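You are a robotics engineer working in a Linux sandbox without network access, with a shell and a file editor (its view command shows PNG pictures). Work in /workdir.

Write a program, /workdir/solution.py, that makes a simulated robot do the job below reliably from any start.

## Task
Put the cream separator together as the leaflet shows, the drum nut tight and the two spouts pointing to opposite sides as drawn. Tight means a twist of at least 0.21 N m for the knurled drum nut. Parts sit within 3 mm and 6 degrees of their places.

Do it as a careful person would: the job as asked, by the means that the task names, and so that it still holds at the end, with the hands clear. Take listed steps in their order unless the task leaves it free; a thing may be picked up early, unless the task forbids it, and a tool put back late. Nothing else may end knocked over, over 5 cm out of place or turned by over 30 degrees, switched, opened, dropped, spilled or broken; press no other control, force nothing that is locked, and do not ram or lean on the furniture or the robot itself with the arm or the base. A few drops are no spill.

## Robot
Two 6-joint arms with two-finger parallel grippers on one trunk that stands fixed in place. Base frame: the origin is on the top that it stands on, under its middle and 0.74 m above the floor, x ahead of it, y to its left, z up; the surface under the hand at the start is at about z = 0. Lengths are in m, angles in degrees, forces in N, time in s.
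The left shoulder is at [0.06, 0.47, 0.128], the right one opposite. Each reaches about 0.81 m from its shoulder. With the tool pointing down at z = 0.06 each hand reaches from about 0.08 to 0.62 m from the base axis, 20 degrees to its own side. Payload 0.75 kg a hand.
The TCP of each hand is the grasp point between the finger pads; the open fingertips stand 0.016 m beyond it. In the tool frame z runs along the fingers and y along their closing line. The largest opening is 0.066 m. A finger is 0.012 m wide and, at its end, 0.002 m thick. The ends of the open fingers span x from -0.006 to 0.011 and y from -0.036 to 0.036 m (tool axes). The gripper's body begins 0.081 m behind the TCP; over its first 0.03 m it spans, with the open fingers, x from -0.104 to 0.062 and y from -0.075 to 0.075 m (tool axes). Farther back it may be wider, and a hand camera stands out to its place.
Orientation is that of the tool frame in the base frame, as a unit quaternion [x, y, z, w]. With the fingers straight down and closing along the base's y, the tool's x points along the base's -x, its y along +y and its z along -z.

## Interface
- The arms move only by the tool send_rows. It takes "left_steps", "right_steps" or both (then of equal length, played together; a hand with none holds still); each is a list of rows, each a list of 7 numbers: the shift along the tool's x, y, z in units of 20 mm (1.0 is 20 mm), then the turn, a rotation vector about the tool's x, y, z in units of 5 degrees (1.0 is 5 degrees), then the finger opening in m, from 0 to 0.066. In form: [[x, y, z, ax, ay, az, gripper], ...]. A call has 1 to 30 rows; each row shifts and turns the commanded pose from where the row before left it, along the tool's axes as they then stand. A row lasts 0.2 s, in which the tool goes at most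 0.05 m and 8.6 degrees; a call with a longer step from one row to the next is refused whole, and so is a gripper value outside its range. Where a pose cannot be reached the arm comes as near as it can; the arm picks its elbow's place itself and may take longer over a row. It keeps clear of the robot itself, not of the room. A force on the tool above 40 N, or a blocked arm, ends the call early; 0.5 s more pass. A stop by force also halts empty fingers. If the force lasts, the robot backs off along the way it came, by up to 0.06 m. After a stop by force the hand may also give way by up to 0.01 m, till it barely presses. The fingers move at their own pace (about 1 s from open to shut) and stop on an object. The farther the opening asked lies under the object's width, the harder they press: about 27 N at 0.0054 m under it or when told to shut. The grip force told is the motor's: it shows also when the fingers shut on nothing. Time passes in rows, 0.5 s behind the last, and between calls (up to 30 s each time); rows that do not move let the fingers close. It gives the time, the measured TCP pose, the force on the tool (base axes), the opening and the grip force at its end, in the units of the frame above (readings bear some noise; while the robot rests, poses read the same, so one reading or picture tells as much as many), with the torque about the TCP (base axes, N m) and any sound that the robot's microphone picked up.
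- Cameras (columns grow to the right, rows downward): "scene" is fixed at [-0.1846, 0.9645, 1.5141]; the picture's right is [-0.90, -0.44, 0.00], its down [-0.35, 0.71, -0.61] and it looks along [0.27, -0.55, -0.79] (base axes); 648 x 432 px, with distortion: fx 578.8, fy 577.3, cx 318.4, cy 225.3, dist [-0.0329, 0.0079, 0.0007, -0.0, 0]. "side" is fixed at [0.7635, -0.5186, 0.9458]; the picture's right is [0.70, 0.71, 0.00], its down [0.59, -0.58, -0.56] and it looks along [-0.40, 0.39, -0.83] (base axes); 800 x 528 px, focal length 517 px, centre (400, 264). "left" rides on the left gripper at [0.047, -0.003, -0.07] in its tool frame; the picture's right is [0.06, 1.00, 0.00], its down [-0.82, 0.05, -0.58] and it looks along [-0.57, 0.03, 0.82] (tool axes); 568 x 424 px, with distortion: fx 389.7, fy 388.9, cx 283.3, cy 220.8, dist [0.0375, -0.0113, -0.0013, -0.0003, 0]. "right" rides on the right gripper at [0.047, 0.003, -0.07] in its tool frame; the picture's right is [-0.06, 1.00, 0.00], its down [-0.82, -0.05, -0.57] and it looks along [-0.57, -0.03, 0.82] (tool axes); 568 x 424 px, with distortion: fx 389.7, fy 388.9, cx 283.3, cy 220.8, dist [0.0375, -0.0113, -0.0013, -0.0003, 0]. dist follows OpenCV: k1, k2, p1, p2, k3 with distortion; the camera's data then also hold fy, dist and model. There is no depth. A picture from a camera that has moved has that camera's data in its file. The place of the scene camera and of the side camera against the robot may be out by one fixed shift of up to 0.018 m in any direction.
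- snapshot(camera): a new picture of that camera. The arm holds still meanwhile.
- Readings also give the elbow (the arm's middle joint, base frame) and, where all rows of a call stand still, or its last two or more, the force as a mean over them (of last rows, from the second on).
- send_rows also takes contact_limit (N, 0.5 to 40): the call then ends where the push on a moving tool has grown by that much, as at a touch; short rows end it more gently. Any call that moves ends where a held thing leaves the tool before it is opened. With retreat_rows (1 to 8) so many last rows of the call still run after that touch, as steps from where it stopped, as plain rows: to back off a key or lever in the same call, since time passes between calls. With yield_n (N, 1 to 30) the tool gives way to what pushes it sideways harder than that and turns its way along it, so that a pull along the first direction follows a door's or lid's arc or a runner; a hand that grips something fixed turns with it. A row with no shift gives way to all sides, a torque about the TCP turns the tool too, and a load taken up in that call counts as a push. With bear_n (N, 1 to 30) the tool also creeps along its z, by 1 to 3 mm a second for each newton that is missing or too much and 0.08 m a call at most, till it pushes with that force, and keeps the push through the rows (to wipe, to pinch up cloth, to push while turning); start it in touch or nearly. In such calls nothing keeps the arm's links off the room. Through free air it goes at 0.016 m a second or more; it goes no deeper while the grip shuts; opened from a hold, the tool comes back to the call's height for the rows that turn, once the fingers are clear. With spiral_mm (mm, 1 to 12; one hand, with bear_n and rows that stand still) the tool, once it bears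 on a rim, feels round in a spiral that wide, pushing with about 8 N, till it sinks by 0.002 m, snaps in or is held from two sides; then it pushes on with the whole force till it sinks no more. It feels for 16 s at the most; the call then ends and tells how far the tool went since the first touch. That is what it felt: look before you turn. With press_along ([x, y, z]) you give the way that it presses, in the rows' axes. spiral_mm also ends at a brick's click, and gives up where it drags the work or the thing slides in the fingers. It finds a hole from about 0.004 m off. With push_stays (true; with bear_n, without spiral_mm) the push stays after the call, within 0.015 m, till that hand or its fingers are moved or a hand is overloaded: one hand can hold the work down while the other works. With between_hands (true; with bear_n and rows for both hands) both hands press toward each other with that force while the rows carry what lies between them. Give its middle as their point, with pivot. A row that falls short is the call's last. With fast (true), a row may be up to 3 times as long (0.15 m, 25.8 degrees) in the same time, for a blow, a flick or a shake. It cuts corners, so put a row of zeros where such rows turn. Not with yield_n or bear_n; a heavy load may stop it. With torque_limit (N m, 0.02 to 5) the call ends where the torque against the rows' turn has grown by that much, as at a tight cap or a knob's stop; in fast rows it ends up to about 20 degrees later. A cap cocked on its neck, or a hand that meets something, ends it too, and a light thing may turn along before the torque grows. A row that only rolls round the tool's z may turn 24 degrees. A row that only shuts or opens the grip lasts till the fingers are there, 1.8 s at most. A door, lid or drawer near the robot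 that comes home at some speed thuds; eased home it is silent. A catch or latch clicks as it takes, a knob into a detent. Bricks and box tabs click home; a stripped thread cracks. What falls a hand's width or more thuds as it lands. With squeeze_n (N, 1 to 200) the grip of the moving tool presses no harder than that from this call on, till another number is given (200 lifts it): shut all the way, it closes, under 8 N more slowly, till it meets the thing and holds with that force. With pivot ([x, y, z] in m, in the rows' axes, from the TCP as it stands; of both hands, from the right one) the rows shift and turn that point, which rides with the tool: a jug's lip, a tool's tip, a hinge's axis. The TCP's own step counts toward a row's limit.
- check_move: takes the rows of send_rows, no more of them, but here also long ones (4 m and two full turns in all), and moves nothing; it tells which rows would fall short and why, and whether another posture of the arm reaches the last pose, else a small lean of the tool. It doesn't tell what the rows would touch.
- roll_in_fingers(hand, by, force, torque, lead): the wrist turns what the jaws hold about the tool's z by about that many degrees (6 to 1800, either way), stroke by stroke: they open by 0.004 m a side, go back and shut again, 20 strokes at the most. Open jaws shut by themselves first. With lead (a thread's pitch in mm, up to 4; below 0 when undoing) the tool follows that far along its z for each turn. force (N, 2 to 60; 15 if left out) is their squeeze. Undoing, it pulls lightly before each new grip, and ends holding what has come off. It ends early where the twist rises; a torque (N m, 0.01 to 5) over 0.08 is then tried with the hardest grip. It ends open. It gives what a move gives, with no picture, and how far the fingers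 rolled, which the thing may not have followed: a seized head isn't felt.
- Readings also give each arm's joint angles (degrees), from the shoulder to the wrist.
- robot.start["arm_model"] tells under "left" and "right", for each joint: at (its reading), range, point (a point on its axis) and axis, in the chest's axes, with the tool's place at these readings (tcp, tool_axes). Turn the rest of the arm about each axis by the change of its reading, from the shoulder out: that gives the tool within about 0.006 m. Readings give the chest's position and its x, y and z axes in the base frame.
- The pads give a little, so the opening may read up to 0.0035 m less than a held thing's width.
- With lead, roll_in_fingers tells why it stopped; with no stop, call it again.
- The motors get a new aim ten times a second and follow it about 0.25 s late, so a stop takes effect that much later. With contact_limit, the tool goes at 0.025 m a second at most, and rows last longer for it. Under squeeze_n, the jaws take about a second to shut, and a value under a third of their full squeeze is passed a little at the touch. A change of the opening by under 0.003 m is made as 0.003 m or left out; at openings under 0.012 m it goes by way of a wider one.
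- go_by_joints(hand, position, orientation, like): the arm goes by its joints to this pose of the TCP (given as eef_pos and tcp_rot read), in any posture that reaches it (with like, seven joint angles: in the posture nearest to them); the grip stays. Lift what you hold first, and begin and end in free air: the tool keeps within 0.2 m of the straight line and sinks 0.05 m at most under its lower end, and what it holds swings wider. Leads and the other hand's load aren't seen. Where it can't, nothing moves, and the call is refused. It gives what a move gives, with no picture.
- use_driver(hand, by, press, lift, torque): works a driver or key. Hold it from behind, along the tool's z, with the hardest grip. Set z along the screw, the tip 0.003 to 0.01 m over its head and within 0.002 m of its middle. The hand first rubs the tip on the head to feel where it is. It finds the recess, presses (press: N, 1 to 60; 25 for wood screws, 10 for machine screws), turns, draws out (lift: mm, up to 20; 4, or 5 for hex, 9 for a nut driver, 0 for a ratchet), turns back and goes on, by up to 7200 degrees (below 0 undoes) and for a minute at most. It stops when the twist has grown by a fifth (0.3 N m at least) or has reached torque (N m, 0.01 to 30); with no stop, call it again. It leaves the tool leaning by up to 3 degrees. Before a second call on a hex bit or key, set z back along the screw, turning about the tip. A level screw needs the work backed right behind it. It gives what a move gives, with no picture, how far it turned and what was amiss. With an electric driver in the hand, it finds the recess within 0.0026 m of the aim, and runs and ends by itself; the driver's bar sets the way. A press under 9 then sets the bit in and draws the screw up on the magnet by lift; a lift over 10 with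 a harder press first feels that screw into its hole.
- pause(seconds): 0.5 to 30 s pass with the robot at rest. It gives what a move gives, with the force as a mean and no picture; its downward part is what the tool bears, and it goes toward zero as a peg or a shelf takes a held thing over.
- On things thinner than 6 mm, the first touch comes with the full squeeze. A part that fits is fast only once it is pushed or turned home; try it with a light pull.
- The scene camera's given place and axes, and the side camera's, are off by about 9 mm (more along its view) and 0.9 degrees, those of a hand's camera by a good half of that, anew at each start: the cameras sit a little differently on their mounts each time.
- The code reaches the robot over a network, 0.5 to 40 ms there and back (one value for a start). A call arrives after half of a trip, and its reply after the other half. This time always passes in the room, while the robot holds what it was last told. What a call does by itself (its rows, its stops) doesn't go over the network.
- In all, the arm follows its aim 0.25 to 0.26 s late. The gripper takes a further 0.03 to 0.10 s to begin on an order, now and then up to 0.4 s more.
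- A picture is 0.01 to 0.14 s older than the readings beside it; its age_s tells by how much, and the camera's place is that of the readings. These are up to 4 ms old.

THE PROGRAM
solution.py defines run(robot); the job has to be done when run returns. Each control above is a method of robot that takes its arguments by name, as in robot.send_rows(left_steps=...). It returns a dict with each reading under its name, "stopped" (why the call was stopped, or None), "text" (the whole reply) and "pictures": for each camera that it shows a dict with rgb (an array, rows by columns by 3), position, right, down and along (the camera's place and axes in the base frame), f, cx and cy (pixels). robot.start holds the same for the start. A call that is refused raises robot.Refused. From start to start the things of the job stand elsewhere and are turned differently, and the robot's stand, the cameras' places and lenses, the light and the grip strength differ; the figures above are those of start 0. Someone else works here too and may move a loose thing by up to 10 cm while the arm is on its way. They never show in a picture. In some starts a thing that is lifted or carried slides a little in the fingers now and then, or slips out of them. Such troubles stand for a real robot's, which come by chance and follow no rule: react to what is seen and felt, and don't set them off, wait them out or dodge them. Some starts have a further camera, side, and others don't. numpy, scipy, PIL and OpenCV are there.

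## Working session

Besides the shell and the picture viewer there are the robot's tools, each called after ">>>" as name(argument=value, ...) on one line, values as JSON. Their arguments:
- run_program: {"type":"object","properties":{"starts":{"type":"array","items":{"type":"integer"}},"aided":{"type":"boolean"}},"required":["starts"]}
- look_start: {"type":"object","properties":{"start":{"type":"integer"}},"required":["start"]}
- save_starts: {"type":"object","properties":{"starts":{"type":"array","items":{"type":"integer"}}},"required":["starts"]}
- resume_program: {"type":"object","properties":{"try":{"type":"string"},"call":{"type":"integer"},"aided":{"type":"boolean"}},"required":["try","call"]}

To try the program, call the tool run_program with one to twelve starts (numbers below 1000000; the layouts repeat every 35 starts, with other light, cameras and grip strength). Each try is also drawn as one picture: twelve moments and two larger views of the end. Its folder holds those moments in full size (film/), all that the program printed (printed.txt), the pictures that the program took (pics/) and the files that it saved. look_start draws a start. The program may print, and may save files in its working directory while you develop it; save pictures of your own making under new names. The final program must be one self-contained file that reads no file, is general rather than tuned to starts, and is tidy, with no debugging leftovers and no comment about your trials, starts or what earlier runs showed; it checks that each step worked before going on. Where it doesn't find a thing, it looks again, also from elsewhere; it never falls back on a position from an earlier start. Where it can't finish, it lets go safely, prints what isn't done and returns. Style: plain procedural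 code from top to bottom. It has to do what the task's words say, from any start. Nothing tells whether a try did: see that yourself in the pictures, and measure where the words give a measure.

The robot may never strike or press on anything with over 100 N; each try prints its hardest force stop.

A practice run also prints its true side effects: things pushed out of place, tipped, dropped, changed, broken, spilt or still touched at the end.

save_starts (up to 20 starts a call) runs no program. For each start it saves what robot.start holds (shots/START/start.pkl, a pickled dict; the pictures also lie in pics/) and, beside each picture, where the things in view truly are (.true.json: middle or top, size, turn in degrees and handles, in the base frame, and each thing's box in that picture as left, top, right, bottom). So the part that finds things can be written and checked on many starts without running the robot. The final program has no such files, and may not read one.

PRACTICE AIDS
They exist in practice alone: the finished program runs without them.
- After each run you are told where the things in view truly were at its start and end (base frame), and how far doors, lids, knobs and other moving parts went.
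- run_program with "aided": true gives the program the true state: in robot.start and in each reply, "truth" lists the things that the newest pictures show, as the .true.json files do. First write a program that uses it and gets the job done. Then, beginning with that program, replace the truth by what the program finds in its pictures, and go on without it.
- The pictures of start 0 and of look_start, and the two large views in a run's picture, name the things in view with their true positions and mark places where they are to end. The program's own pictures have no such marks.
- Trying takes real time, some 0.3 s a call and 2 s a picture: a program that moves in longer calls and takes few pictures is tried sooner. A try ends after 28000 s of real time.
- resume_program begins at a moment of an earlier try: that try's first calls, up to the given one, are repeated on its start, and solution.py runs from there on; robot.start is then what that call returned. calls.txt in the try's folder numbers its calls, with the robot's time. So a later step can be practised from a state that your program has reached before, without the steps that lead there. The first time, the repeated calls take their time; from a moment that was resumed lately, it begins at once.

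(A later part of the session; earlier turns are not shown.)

View /workdir/dev/v/a.png

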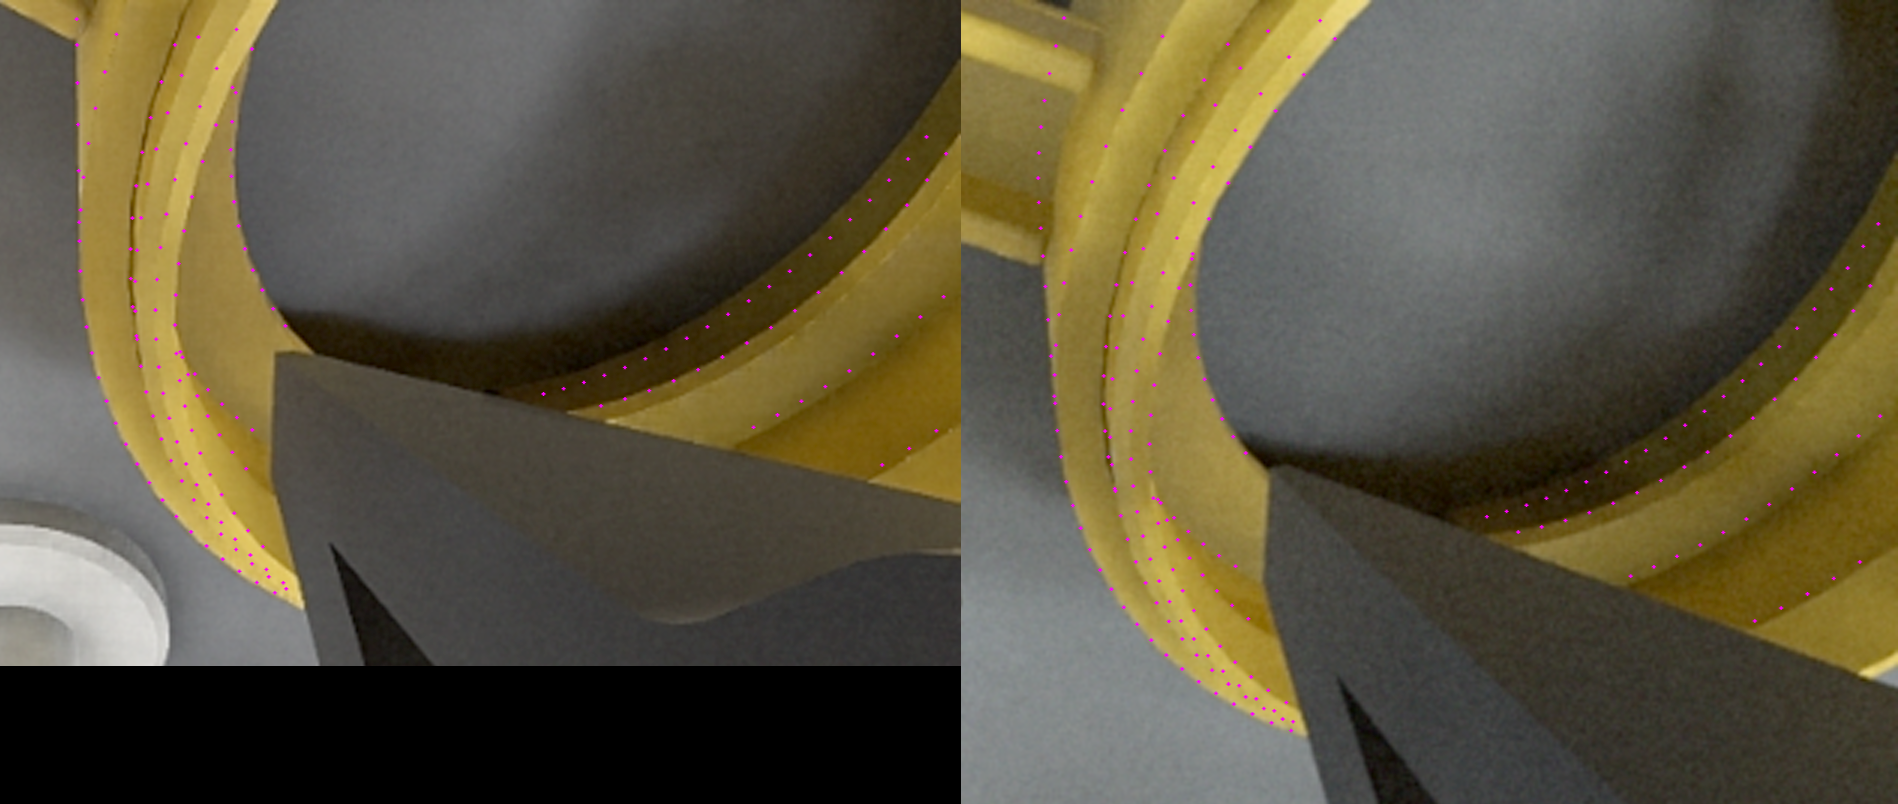

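```bash
cd /workdir; ls; wc -l src/*.py; cat src/10_head.py src/20_shapes.py
```

```text
__pycache__
dev
pics
runs
shots
solution.py
src
start0
   182 src/10_head.py
    81 src/20_shapes.py
   243 src/30_vision.py
    93 src/35_room.py
   229 src/40_motion.py
   139 src/50_model.py
   263 src/60_finding.py
   232 src/65_looking.py
   675 src/70_handling.py
    59 src/90_main.py
  2196 total
"""Puts the cream separator together.

All parts are found and measured by fitting their outlines in the pictures of the hand cameras.
The same fits calibrate the arms. Lengths are in mm and angles in radians unless a name or a
comment says otherwise; a pose is a 4 x 4 matrix.
"""
from types import SimpleNamespace as Record

import cv2
import numpy as np
from scipy.sparse.csgraph import dijkstra
from scipy.spatial import cKDTree
from scipy.spatial.transform import Rotation

DEG = np.pi / 180
X, Y, Z = np.eye(3)
HANDS = ("left", "right")


class Mishap(Exception):
    """Something did not go as meant; the step in hand is begun again."""


# ---------------------------------------------------------------------------------------------
# Poses and kinematics

SHOULDER = {"left": np.array([60.0, 470.0, 128.0]), "right": np.array([60.0, -470.0, 128.0])}
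JOINT_SIGNS = {"left": np.array([-1, 1, 1, -1, 1, -1]), "right": np.ones(6)}
UPPER_ARM = np.array([60.0, 0.0, 300.0])
FOREARM = 300.0
WRIST_TO_TOOL = 199.7
JOINT_RANGE = np.array([[-170, -100, 16, -165, 12, -170], [170, 67, 172, 165, 123, 170]]) * DEG


def frame(position=(0, 0, 0), rotation=np.eye(3)):
    pose = np.eye(4)
    pose[:3, :3], pose[:3, 3] = rotation, position
    return pose


def turn(vector):
    """The rotation matrix of a rotation vector."""
    return cv2.Rodrigues(np.array(vector, float))[0]


def turn_between(start, end):
    """The rotation vector, in outer axes, that takes one pose's axes to another's."""
    return Rotation.from_matrix(end[:3, :3] @ start[:3, :3].T).as_rotvec()


def moved(pose, shift=(0, 0, 0), spin=(0, 0, 0)):
    """The pose shifted, and turned about its own origin, both in outer axes."""
    return frame(pose[:3, 3] + shift, turn(spin) @ pose[:3, :3])


def raised(pose, height):
    return moved(pose, height * Z)


def turned_about(pose, centre, spin):
    return frame(centre, turn(spin)) @ frame(-centre) @ pose


def carry(pose, points):
    return points @ pose[:3, :3].T + pose[:3, 3]


def local(pose, points):
    return (points - pose[:3, 3]) @ pose[:3, :3]


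def invert(pose):
    return np.linalg.inv(pose)


def length(vectors):
    return np.linalg.norm(vectors, axis=-1)


def unit(vectors):
    return vectors / np.maximum(length(vectors), 1e-12)[..., None]


def wrap(angle):
    return (angle + np.pi) % (2 * np.pi) - np.pi


def yaw_of(pose):
    return np.arctan2(pose[1, 0] - pose[0, 1], pose[0, 0] + pose[1, 1])


def lean_of(pose):
    return np.arccos(np.clip(pose[2, 2], -1, 1))


def aligned(pose, other):
    """The pose moved onto the origin and z axis of another, without a turn about that axis."""
    axis = np.cross(pose[:3, 2], other[:3, 2])
    angle = np.arctan2(length(axis), pose[:3, 2] @ other[:3, 2])
    return frame(other[:3, 3], turn(unit(axis) * angle) @ pose[:3, :3])


def pointing(yaw, tilt):
    """Tool axes with a level closing line and the fingers tilted from straight down toward yaw."""
    return turn(yaw * Z) @ turn((np.pi - tilt) * Y)


def grid(*axes):
    return np.stack(np.meshgrid(*axes, indexing="ij"), -1).reshape(-1, len(axes)).astype(float)


def span(half, step):
    count = int(round(half / step))
    return np.arange(-count, count + 1) * step


def chain(hand, q):
    """The tool's pose at these joint angles, each joint's axis, and a point on each axis."""
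    waist = turn(q[0] * Z)
    upper = waist @ turn(q[1] * Y)
    fore = upper @ turn(q[2] * Y)
    rolled = fore @ turn(q[3] * Z)
    tool = rolled @ turn(q[4] * Y) @ turn(q[5] * Z)
    shoulder = SHOULDER[hand]
    elbow = shoulder + upper @ UPPER_ARM
    wrist = elbow + FOREARM * fore[:, 2]
    axes = np.array([Z, waist[:, 1], waist[:, 1], fore[:, 2], rolled[:, 1], tool[:, 2]])
    points = np.array([shoulder, shoulder, elbow, wrist, wrist, wrist])
    return frame(wrist + WRIST_TO_TOOL * tool[:, 2], tool), axes, points


def unchain(hand, pose):
    """The joint angles for a tool pose, elbow up; None where the arm is too short."""
    wrist = pose[:3, 3] - WRIST_TO_TOOL * pose[:3, 2] - SHOULDER[hand]
    upper, crook = length(UPPER_ARM), np.arctan2(UPPER_ARM[0], UPPER_ARM[2])
    cosine = (wrist @ wrist - upper ** 2 - FOREARM ** 2) / (2 * upper * FOREARM)
    if abs(cosine) > 1:
        return None
    bend = np.arccos(cosine)
    waist = np.arctan2(wrist[1], wrist[0])
    rise = (np.arctan2(length(wrist[:2]), wrist[2])
            - np.arctan2(FOREARM * np.sin(bend), upper + FOREARM * cosine))
    rest = (turn(waist * Z) @ turn((rise + bend) * Y)).T @ pose[:3, :3]
    return np.array([waist, rise - crook, bend + crook, np.arctan2(rest[1, 2], rest[0, 2]),
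                     np.arccos(np.clip(rest[2, 2], -1, 1)), np.arctan2(rest[2, 1], -rest[2, 0])])


def true_joints(arm):
    return arm.read + arm.offsets


def tool_pose(arm, q=None):
    """Where the tool truly is, by the arm's calibration."""
    return arm.stand @ chain(arm.hand, true_joints(arm) if q is None else q)[0]


def joints_for(arm, pose):
    """The true joint angles that put the tool at this pose; None if they are out of range."""
    q = unchain(arm.hand, invert(arm.stand) @ pose)
    return q if q is not None and joint_room(arm, q) > 0 else None


def joint_room(arm, q):
    """How far the nearest joint is from the end of its range."""
    read = q - arm.offsets
    return min((read - JOINT_RANGE[0]).min(), (JOINT_RANGE[1] - read).min(), q[2] - 24 * DEG, read[2] - 22 * DEG)


def read_pose(reading, hand):
    return frame(1000 * np.array(reading[hand + "_eef_pos"]),
                 Rotation.from_quat(reading[hand + "_tcp_rot"]).as_matrix())


def read_joints(reading, hand):
    """The joint readings, made finer with the help of the pose reading."""
    q = np.array(reading[hand + "_joint angles"])[[0, 1, 3, 4, 5, 6]] * DEG * JOINT_SIGNS[hand]
    pose, axes, points = chain(hand, q)
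    told = read_pose(reading, hand)
    rows = np.vstack([np.cross(axes, pose[:3, 3] - points).T, axes.T * 900, np.eye(6) * 1200])
    gaps = np.r_[told[:3, 3] - pose[:3, 3], turn_between(pose, told) * 900, np.zeros(6)]
    return q + np.linalg.lstsq(rows * np.r_[[10] * 3, [1] * 9][:, None],
                               gaps * np.r_[[10] * 3, [1] * 9], rcond=None)[0]


# ---------------------------------------------------------------------------------------------
# Shapes: a profile (radius, height) that is turned about the z axis, or straight edges

def shape(colour, profile=(), faint=(), edges=(), box=None, rest=0.0):
    """faint: profile corners that make no edge in a picture; box: the low and high corner of
    what stands out from the profile; rest: the height at which it is laid out."""
    profile = np.array(profile, float).reshape(-1, 2)
    radius, height = profile.max(0, initial=0)
    return Record(colour=colour, profile=profile, faint=faint, rest=rest, radius=radius, height=height,
                  edges=np.array(edges, float).reshape(-1, 2, 3), distances=None,
                  box=None if box is None else np.array(box, float))


def polyline(*corners):
    return list(zip(corners, corners[1:]))


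def mirrored(edges):
    return edges + [[(x, -y, z) for x, y, z in edge] for edge in edges]


def arc(radius, height, start, end, centre=(0, 0)):
    return polyline(*[(centre[0] + radius * np.cos(angle), centre[1] + radius * np.sin(angle), height)
                      for angle in np.linspace(start, end, 7) * DEG])


def finger_corners(opening):
    """The outline of the finger on the tool's +y side, as its hand's camera sees it."""
    corners = np.array([[15.0, 15.1, -15], [8.8, 1.55, 16.1], [8.8, 0.05, 16.1], [-1.0, -0.1, 15.9],
                        [-17.85, 4.6, -30]])
    return corners + Y * opening / 2


SHAPES = {
    "base": shape("red", [(72.1, 0), (72.1, 6), (70.1, 8), (62, 8), (53, 65), (46.6, 65), (46.6, 70),
                          (44.8, 72), (42, 72), (42.1, 65), (14, 65), (14, 67), (0, 67)], faint=(7, 10)),
    "bottom": shape("white", [(10, 0), (10, 15), (32, 15), (32, 21), (26, 21), (25, 24), (7, 24), (7, 87),
                              (5.8, 87), (5.8, 97), (5, 97), (5, 100), (0, 100)], faint=(0, 1, 8, 9, 10)),
    "seal": shape("black", [(30, 0), (30, 4), (26.3, 4), (26.3, 0), (30, 0)], faint=(4,), rest=16),
    "distributor": shape("white", [(25, 0), (25, 1.8), (13.4, 15.4), (10, 15.3), (10, 53), (9.4, 54),
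                                   (7.3, 54), (7.3, 0)], faint=(5,)),
    "disc": shape("white", [(25.5, 0), (25.5, 1.7), (13.85, 15), (10.5, 15), (10.5, 13), (24, 0.1)],
                  faint=(4, 5), rest=20.7),
    "top disc": shape("yellow", [(25.5, 0), (25.5, 1.7), (13.8, 14.5), (13.8, 23.1), (10.45, 23.1),
                                 (10.45, 14), (24, 0.1)], faint=(5, 6), rest=20.7),
    "hood": shape("white", [(31.05, 0), (31.05, 37), (18, 52), (18, 62), (7.4, 62), (7.4, 58)], faint=(5,)),
    "nut": shape("yellow", [(16, 0), (16, 14), (6.25, 14), (6.25, 0)]),
    "skim spout": shape("blue", [(51, 0), (51, 60), (46.7, 60), (46.5, 65), (44.9, 67), (43.3, 67),
                                 (43.5, 55.5), (47, 55), (47, 38.5), (36, 38.4), (36, 35.5)],
                        box=[(50, -9, 26), (117, 9, 49)]),
    "cream spout": shape("yellow", [(51, 0), (51, 46), (46.7, 46), (46.5, 51), (44.9, 53), (43.3, 53),
                                    (43.5, 41.5), (47, 41), (47, 24.3), (36, 22.5), (36, 19)], faint=(10,),
                         box=[(50, -9, 10), (117, 9, 35)]),
    "chamber": shape("white", [(51, 0), (51, 38), (48.5, 38), (47, 36.5), (47, 12), (24.5, 12), (24.5, 19),
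                               (22.5, 19), (21.5, 18), (21.5, 12), (0, 12)]),
    "float": shape("orange", [(20, 0), (20, 9.8), (8, 9.8), (8, 22.8), (7, 24), (0, 24)]),
    "bowl": shape("white", [(46.5, 0), (46.5, 8), (85.9, 35.3), (85.9, 72.1), (82.3, 72.1), (82.3, 35.4),
                            (48, 10.1), (11, 10.1), (11, 28), (7.4, 28), (6, 26.5), (6, 10)], faint=(0, 1, 11)),
    "tap": shape("black", [(5.5, 0), (5.5, 59.6), (11, 59.6), (11, 82), (9, 84), (0, 84)], faint=(1,)),
    "holder": shape("white", [(26, 0), (26.1, 5.3), (10.9, 7), (11.1, 27.6), (6.1, 27.6), (6, 5)], faint=(5,)),
    "peg": shape("blue", [(14, 0), (14, 22), (10, 36), (0, 36)]),
    "seal stand": shape("white", [(50, 0), (50, 6), (40, 16), (0, 16)]),
    "arm foot": shape("black", [(110, 0), (110, 20), (60, 20), (60, 150), (0, 150)]),
    "pole": shape("black", [(52, 0), (52, 90), (25, 90), (25, 600), (0, 600)]),
    "leaflet": shape("white", box=[(0, -212, 0), (170, 212, 305)]),
}

# Edges that tell how a thing is turned about its axis
LEAFLET_LEAN = turn(27 * DEG * Y)
MARKS = {
    "base": mirrored(arc(3.8, 11, 0, 360, (47.1, 47.1)) + arc(3.8, 11, 0, 360, (-47.1, 47.1))),
    "bottom": (polyline(*[(10.8 * x, 10.8 * y, 0) for x, y in ((1, 1), (-1, 1), (-1, -1), (1, -1), (1, 1))])
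               + mirrored([[(x, 10.8, z), (x, 10.8, z + 5)] for x in (-10.8, 10.8) for z in (0, 2, 4, 6, 8, 10)])),
    "skim spout": mirrored([[(53, y, 48), (115, y, 38)] for y in (6.3, 8.9)]),
    "cream spout": mirrored([[(53, y, 34), (115, y, 22)] for y in (6.3, 8.9)]),
    "seal": mirrored([[(-33, y, 0), (33, y, 0)] for y in (14.5, 21.7)]
                     + polyline((-36, 0, -10), (-36, 40, -10), (36, 40, -10), (36, 0, -10))),
    "leaflet": mirrored(polyline((0, 0, 2), (0, 210, 2), LEAFLET_LEAN @ (0, 210, 290))),
}
```

```bash
cd /workdir; cat src/30_vision.py src/35_room.py
```

```text
# ---------------------------------------------------------------------------------------------
# Fitting shapes in pictures

def make_view(picture):
    rgb = picture["rgb"]
    told = frame(1000 * np.array(picture["position"]), Rotation.from_matrix(
        np.array([picture["right"], picture["down"], picture["along"]]).T).as_matrix())
    return Record(rgb=rgb, told=told, pose=told, light=None, directions=None, colours=None, adjusted=False,
                  focal=np.array([picture["f"], picture.get("fy", picture["f"])]),
                  centre=np.array([picture["cx"], picture["cy"]]),
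                  lens=np.array(picture.get("dist", np.zeros(5))),
                  size=np.array(rgb.shape[1::-1]), covered=np.zeros(rgb.shape[:2], np.uint8))


def project(view, points):
    seen = local(view.pose, points)
    depth = np.maximum(seen[..., 2], 1.0)
    x, y = np.clip(seen[..., 0] / depth, -9, 9), np.clip(seen[..., 1] / depth, -9, 9)
    k1, k2, p1, p2, k3 = view.lens
    r2 = np.minimum(x * x + y * y, 1.5)
    gain = 1 + r2 * (k1 + r2 * (k2 + r2 * k3))
    return view.centre + view.focal * np.stack([x * gain + 2 * p1 * x * y + p2 * (r2 + 2 * x * x),
                                                y * gain + 2 * p2 * x * y + p1 * (r2 + 2 * y * y)], -1)


def pixel_motion(view, points):
    """For each point, the 2 x 3 matrix that tells how its pixel moves when it does."""
    seen = local(view.pose, points)
    slope = seen[:, :2] / seen[:, 2:]
    axes = view.pose[:3, :3].T
    return (axes[:2] - slope[:, :, None] * axes[2]) * (view.focal / seen[:, 2:])[:, :, None]


def pixels_on_level(view, pixels, height):
    """Where the rays of these pixels meet a level plane."""
    rays = np.c_[(pixels - view.centre) / view.focal, np.ones(len(pixels))] @ view.pose[:3, :3].T
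    eye = view.pose[:3, 3]
    return eye + rays * ((height - eye[2]) / np.minimum(rays[:, 2], -1e-3))[:, None]


def in_sight(view, pixels, border=4):
    inside = ((pixels > border) & (pixels < view.size - 1 - border)).all(-1)
    column, row = pixels[inside].astype(int).T
    inside[inside] = view.covered[row, column] == 0
    return inside


def hidden_by(profile, points, eye):
    """Which points a turned profile hides from the eye; all in the profile's own frame."""
    rays = unit(eye - points)
    rays[np.abs(rays[:, 2]) < 1e-4, 2] = 1e-4
    (r, z), (dr, dz) = profile[:-1].T, np.diff(profile, axis=0).T
    t0, t1 = (z - points[:, 2:]) / rays[:, 2:], dz / rays[:, 2:]
    x0, y0 = points[:, :1] + t0 * rays[:, :1], points[:, 1:2] + t0 * rays[:, 1:2]
    x1, y1 = t1 * rays[:, :1], t1 * rays[:, 1:2]
    a, b, c = x1 * x1 + y1 * y1 - dr * dr + 1e-30, x0 * x1 + y0 * y1 - r * dr, x0 * x0 + y0 * y0 - r * r
    square = b * b - a * c
    root = np.sqrt(np.maximum(square, 0))
    hit = np.zeros(square.shape, bool)
    for s in ((root - b) / a, (-root - b) / a):
        hit |= (square > 0) & (s >= 0) & (s <= 1) & (t0 + s * t1 > 0.5)
    return hit.any(1)


def outline(form, eye, spacing):
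    """Points on the edges that a shape shows to the eye, and their tangents, in its own frame."""
    points, tangents = [], []
    reach, bearing = max(length(eye[:2]), 1e-6), np.arctan2(eye[1], eye[0])
    for index, (r, z) in enumerate(form.profile):
        if r > 0 and index not in form.faint:
            count = int(np.clip(2 * np.pi * r / spacing, 10, 480))
            angles = bearing + (np.arange(count) + 0.5) * 2 * np.pi / count
            cos, sin = np.cos(angles), np.sin(angles)
            points.append(np.stack([r * cos, r * sin, np.full(count, z)], 1))
            tangents.append(np.stack([-sin, cos, np.zeros(count)], 1))
    lines = list(form.edges)
    for index, ((r0, z0), (r1, z1)) in enumerate(zip(form.profile, form.profile[1:])):
        if z1 - z0 > 2.5 and not {index, index + 1} <= set(form.faint):
            cosine = (r0 + (r1 - r0) * (eye[2] - z0) / (z1 - z0)) / reach
            for angle in bearing + np.array([-1, 1]) * np.arccos(cosine) if abs(cosine) < 1 else ():
                side = np.array([np.cos(angle), np.sin(angle), 0])
                lines.append((r0 * side + z0 * Z, r1 * side + z1 * Z))
    for start, end in lines:
        along, ray = end - start, unit(eye - start)
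        count = int(np.clip(length(along - ray * (along @ ray)) / spacing, 1, 60))
        points.append(start + along * ((np.arange(count) + 0.5) / count)[:, None])
        tangents.append(np.tile(unit(along), (count, 1)))
    points, tangents = np.vstack(points), np.vstack(tangents)
    shown = ~hidden_by(form.profile, points, eye) if len(form.profile) else slice(None)
    return points[shown], tangents[shown]


def unhidden(points, eye, others):
    """Which points no other thing hides from the eye."""
    shown = np.ones(len(points), bool)
    rays = eye - points
    for other in others:
        form = other.shape
        offset = carry(other.pose, Z * form.height / 2) - points
        along = np.clip((offset * rays).sum(1) / (rays * rays).sum(1), 0, 1)
        near = shown & (length(offset - along[:, None] * rays) < np.hypot(form.radius, form.height / 2))
        if near.any() and len(form.profile):
            shown[near] = ~hidden_by(form.profile, local(other.pose, points[near]), local(other.pose, eye))
    return shown


def visible_edges(view, form, pose, others=(), pixel_step=3.0):
    """Edge points of a shape that the picture should show, their normals in the picture, and the
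    share of its outline that they make up."""
    eye = view.pose[:3, 3]
    spacing = pixel_step * length(carry(pose, Z * form.height / 2) - eye) / view.focal[0]
    points, tangents = outline(form, local(pose, eye), spacing)
    total = max(len(points), 1)
    points, tangents = carry(pose, points), tangents @ pose[:3, :3].T
    keep = in_sight(view, project(view, points)) & (local(view.pose, points)[:, 2] > 10)
    keep[keep] = unhidden(points[keep], eye, others)
    points, tangents = points[keep], tangents[keep]
    along = unit(project(view, points + 0.1 * tangents) - project(view, points))
    return points, along[:, ::-1] * [1, -1], len(points) / total


def direction_maps(view):
    """For each of twelve directions, how clearly each pixel lies on an edge across it."""
    if view.directions is None:
        image = cv2.GaussianBlur(view.rgb.astype(np.float32), (0, 0), 0.6)
        gain = 0.5 / np.sqrt(cv2.blur(image, (5, 5)) + 4)
        gx, gy = cv2.Sobel(image, -1, 1, 0) * gain, cv2.Sobel(image, -1, 0, 1) * gain
        xx, xy, yy = (cv2.transform(product, np.ones((1, 3))) for product in (gx * gx, gx * gy, gy * gy))
        power = xx + yy
        strength = power / (power + 0.5 * cv2.GaussianBlur(power, (0, 0), 2.5) + 2) * (view.covered == 0)
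        angle = (np.arctan2(2 * xy, xx - yy) * (128 / np.pi)).round().astype(int).astype(np.uint8)
        maps = []
        for index in range(12):
            table = (255 * np.cos(np.pi * (np.arange(256) / 256 - index / 12)) ** 8).astype(np.float32)
            maps.append(cv2.GaussianBlur(strength * cv2.LUT(angle, table), (0, 0), 1.1).astype(np.uint8))
        view.directions = np.stack(maps)
        view.directions[:, [0, -1]] = view.directions[:, :, [0, -1]] = 0
    return view.directions


def colour_maps(view):
    """Which pixels have each of the parts' colours, against the grey of the table."""
    if view.colours is None:
        rgb = cv2.GaussianBlur(view.rgb, (0, 0), 0.8) + np.float32(6)
        sample = rgb[::6, ::6][view.covered[::6, ::6] == 0]
        tint = sample.max(1) / sample.min(1)
        grey = np.median(sample[tint < max(1.35, np.quantile(tint, 0.2))], axis=0)
        r, g, b = cv2.split(rgb / grey)
        view.colours = {"red": (r > 1.45 * g) & (g < 1.3 * b), "orange": (r > 1.3 * g) & (g > 1.2 * b),
                        "yellow": (g > 1.25 * b) & (r > 0.9 * g) & (r < 1.55 * g), "blue": b > 1.3 * r}
        plain = ~np.any(list(view.colours.values()), axis=0)
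        view.colours.update(black=plain & (g < 0.7), white=plain & (g > 0.5))
    return view.colours


def colour_share(view, form, fit):
    """The share of a fit's edges that have the shape's colour on one side at least."""
    sides = [np.clip(fit.pixels + k * fit.normals + 0.5, 0, view.size - 1).astype(int) for k in (-2, 2)]
    mask = colour_maps(view)[form.colour]
    return np.mean(np.any([mask[side[:, 1], side[:, 0]] for side in sides], axis=0))


def edge_scores(view, points, normals, shifts):
    """For each shift of the points, how well they lie on edges of the picture (0 to 1)."""
    maps = direction_maps(view)
    layers = np.round(np.arctan2(normals[:, 1], normals[:, 0]) * 12 / np.pi).astype(np.int32) % 12
    start, motion = project(view, points) + 0.5, pixel_motion(view, points)
    column, row = (np.clip((shifts @ motion[:, k].T + start[:, k]).astype(np.int32), 0, view.size[k] - 1)
                   for k in (0, 1))
    return maps.ravel()[(layers * view.size[1] + row) * view.size[0] + column].mean(1) / 255


def ranked_poses(view, form, poses, shifts, others=()):
    """These poses, each with the best of these shifts, in the order of how well they lie on edges."""
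    ranked = []
    for pose in poses:
        points, normals, _ = visible_edges(view, form, pose, others, 6.0)
        every = len(points) // 100 + 1
        scores = edge_scores(view, points[::every], normals[::every], shifts) if len(points) >= 10 else None
        ranked.append((0.0, pose) if scores is None else (scores.max(), moved(pose, shifts[scores.argmax()])))
    return [pose for _, pose in sorted(ranked, key=lambda entry: -entry[0])]


def sight_shifts(view, pose, across, along):
    """A grid of shifts across and along the line of sight, about a pixel and a half apart."""
    ray = pose[:3, 3] - view.pose[:3, 3]
    step = max(1.5 * length(ray) / view.focal[0], across / 14)
    side = unit(np.cross(ray, view.pose[:3, 1]))
    axes = np.array([side, np.cross(unit(ray), side), unit(ray)])
    return grid(span(across, step), span(across, step), span(along, 4 * step)) @ axes


def find_edges(view, pixels, normals, width):
    """For each pixel, the offset along its normal to the most likely edge, and that edge's strength."""
    if view.light is None:
        view.light = cv2.GaussianBlur((view.rgb / np.float32(255)) ** 2.2, (0, 0), 0.6)
    offsets = span(np.ceil(2.5 * width) + 1, 0.5)
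    line = pixels[:, None] + offsets[:, None] * normals[:, None]
    beside = (normals[:, ::-1] * [1, -1])[:, None]
    colours = sum(cv2.remap(view.light, (line + k * beside).astype(np.float32), None, cv2.INTER_LINEAR,
                            borderMode=cv2.BORDER_REPLICATE) for k in (-1, 0, 1)) / 3
    change = length(colours[:, 2:] - colours[:, :-2])
    before, middle, after = change[:, :-2], change[:, 1:-1], change[:, 2:]
    offsets, strength = offsets[2:-2], 30 * middle / (colours[:, 2:-2].mean(2) + 0.002) ** 0.77
    merit = ((middle >= after) & (middle > before)) * np.sqrt(strength) * np.exp(-0.5 * (offsets / width) ** 2)
    pick = np.arange(len(pixels)), merit.argmax(1)
    a, b, c = before[pick], middle[pick], after[pick]
    fine = np.clip(0.25 * (a - c) / np.minimum(a - 2 * b + c, -1e-6), -0.5, 0.5)
    return offsets[pick[1]] + fine, strength[pick] * (merit[pick] > 0)


def spread(shift, spin):
    """The covariance of a pose that is unsure by so much along and about each axis."""
    return np.diag(np.r_[np.ones(3) * shift, np.ones(3) * spin] ** 2)


def fit_pose(view, form, pose, others=(), slack=spread(3.0, 2 * DEG), widths=(2.0, 1.5, 1.0, 1.0),
             expected=None):
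    """Draws a shape's pose onto the picture's edges, held near the expected pose by its slack.
    Gives None if too little of it is in sight."""
    start = pose if expected is None else expected
    stiffness = np.linalg.inv(slack)
    for index, width in enumerate(widths):
        if index % 2 == 0:
            points, normals, share = visible_edges(view, form, pose, others)
            if len(points) < 20:
                return None
            own = local(pose, points)
        points = carry(pose, own)
        offsets, strength = find_edges(view, project(view, points), normals, width)
        weights = 2 * np.clip((strength - 2) / 8, 0, 1) / (1 + (offsets / (0.7 * width)) ** 2) ** 2
        shift = np.einsum("ni,nij->nj", normals, pixel_motion(view, points))
        rows = np.c_[shift, np.cross(points - pose[:3, 3], shift)]
        information, pull = rows.T @ (rows * weights[:, None]), rows.T @ (weights * offsets)
        back = np.r_[start[:3, 3] - pose[:3, 3], turn_between(pose, start)]
        step = np.linalg.solve(information + stiffness, pull + stiffness @ back)
        pose = moved(pose, step[:3], step[3:])
    rest = np.linalg.solve(information + stiffness / 30, pull - information @ step)
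    matched = (np.abs(offsets - rows @ step) < np.maximum(0.8, 0.25 * length(shift))) & (strength > 3)
    return Record(pose=pose, unbiased=moved(pose, rest[:3], rest[3:]), information=information, share=share,
                  pixels=project(view, carry(pose, own)), normals=normals, quality=matched.mean())


# ---------------------------------------------------------------------------------------------
# Keeping clear of things

TIPS = np.array([3.9, 0.0, 16.0])      # the middle between the fingertips, in the tool's frame
FAR = 40.0                             # wider gaps all count the same
HAND_BOXES = np.array([[(-22, -76, -108), (24, 76, -81)], [(24, -12, -92), (64, 12, -66)],
                       [(-106, -32, -145), (-22, 32, -83)], [(-40, -35, -230), (35, 35, -108)]], float)


def box_points(box, step=16):
    points = grid(*[np.linspace(low, high, int((high - low) / step) + 2) for low, high in box.T])
    return points[((points == box[0]) | (points == box[1])).any(1)]


def hand_points(opening, tips=True):
    """Points all over the hand, in the tool's frame."""
    points = [box_points(box) for box in HAND_BOXES]
    for back in (0, 6) * tips + (12, 18, 25, 33, 42, 52, 62, 74, 86):
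        flare = min(back, 60)
        across = np.linspace(-1 - 0.37 * flare, 8.8 + 0.2 * flare + 10 * (back > 50), 3 + back // 25)
        faces = opening / 2 + np.array([0.1 * flare, 1.5 + 0.433 * flare])
        points.append(grid(across, np.r_[faces, -faces], [TIPS[2] - back]))
    return np.vstack(points)


def shape_points(form):
    """Points all over a shape, in its own frame."""
    points = [] if form.box is None else [box_points(form.box, 12)]
    for start, end in zip(form.profile, form.profile[1:]):
        for r, z in np.linspace(start, end, int(length(end - start) / 15) + 1, endpoint=False):
            angles = np.linspace(0, 2 * np.pi, int(r / 2.2) + 5)
            points.append(np.c_[r * np.cos(angles), r * np.sin(angles), np.full(len(angles), z)])
    return np.vstack(points)


def load_points(arm):
    """Points all over the hand and what it holds."""
    points = hand_points(arm.width if arm.held else max(arm.opening, arm.width))
    return np.vstack([points, carry(arm.hold, shape_points(arm.held.shape))]) if arm.held else points


def gaps_to(thing, points):
    """How far each point is from a thing."""
    form, own = thing.shape, local(thing.pose, points)
    gaps = np.full(points.shape[:-1], FAR)
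    if len(form.profile):
        if form.distances is None:
            corners = np.vstack([form.profile, [form.profile[-1, 0], form.profile[0, 1]]]) + [0, FAR]
            free = np.ones((int(2 * (form.height + 2 * FAR)), int(2 * (form.radius + FAR))), np.uint8)
            cv2.fillPoly(free, [np.round(2 * corners).astype(np.int32)], 0)
            form.distances = cv2.distanceTransform(free, cv2.DIST_L2, 5) / 2
        rows, columns = form.distances.shape
        gaps = form.distances[np.clip(2 * (own[..., 2] + FAR) + 0.5, 0, rows - 1).astype(int),
                              np.minimum(2 * np.hypot(own[..., 0], own[..., 1]) + 0.5, columns - 1).astype(int)]
    if form.box is not None:
        gaps = np.minimum(gaps, length(own - np.clip(own, *form.box)))
    return gaps


def present(w, *but):
    return [thing for thing in w.things if thing.state != "gone" and not any(thing is other for other in but)]


def other_arm(w, arm):
    return w.arms[HANDS[1 - HANDS.index(arm.hand)]]


def arm_points(arm, q, cloud):
    """Points all over the forearm, and those of a cloud that rides with the tool."""
    tool, axes, joints = chain(arm.hand, q)
    sides = 35 * np.array([axes[2], np.cross(axes[2], axes[3])])
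    forearm = np.linspace(joints[2], joints[3], 11)[:, None] + np.vstack([sides, -sides])
    return carry(arm.stand, np.vstack([carry(tool, cloud), forearm.reshape(-1, 3)]))


def room(w, arm, path, cloud, *but):
    """For each of these joint angles, the narrowest gap between the arm and what is around it."""
    points = np.array([arm_points(arm, q, cloud) for q in path])
    low, high = points.min((0, 1)), points.max((0, 1))
    gaps = np.minimum(points[..., 2].min(1) - w.floor, FAR)
    for thing in present(w, arm.held, *but) + w.fixtures:
        form = thing.shape
        middle = carry(thing.pose, Z * form.height / 2)
        if form.box is not None or (length(middle - np.clip(middle, low, high))
                                    < np.hypot(form.radius, form.height / 2) + FAR):
            gaps = np.minimum(gaps, gaps_to(thing, points).min(1) - 5 * (thing.name == "tap"))
    other = other_arm(w, arm)
    if other.held:
        tree = cKDTree(arm_points(other, true_joints(other), load_points(other)))
        gaps = np.minimum(gaps, tree.query(points, distance_upper_bound=2 * FAR)[0].min(1) - 20)
    return gaps
```

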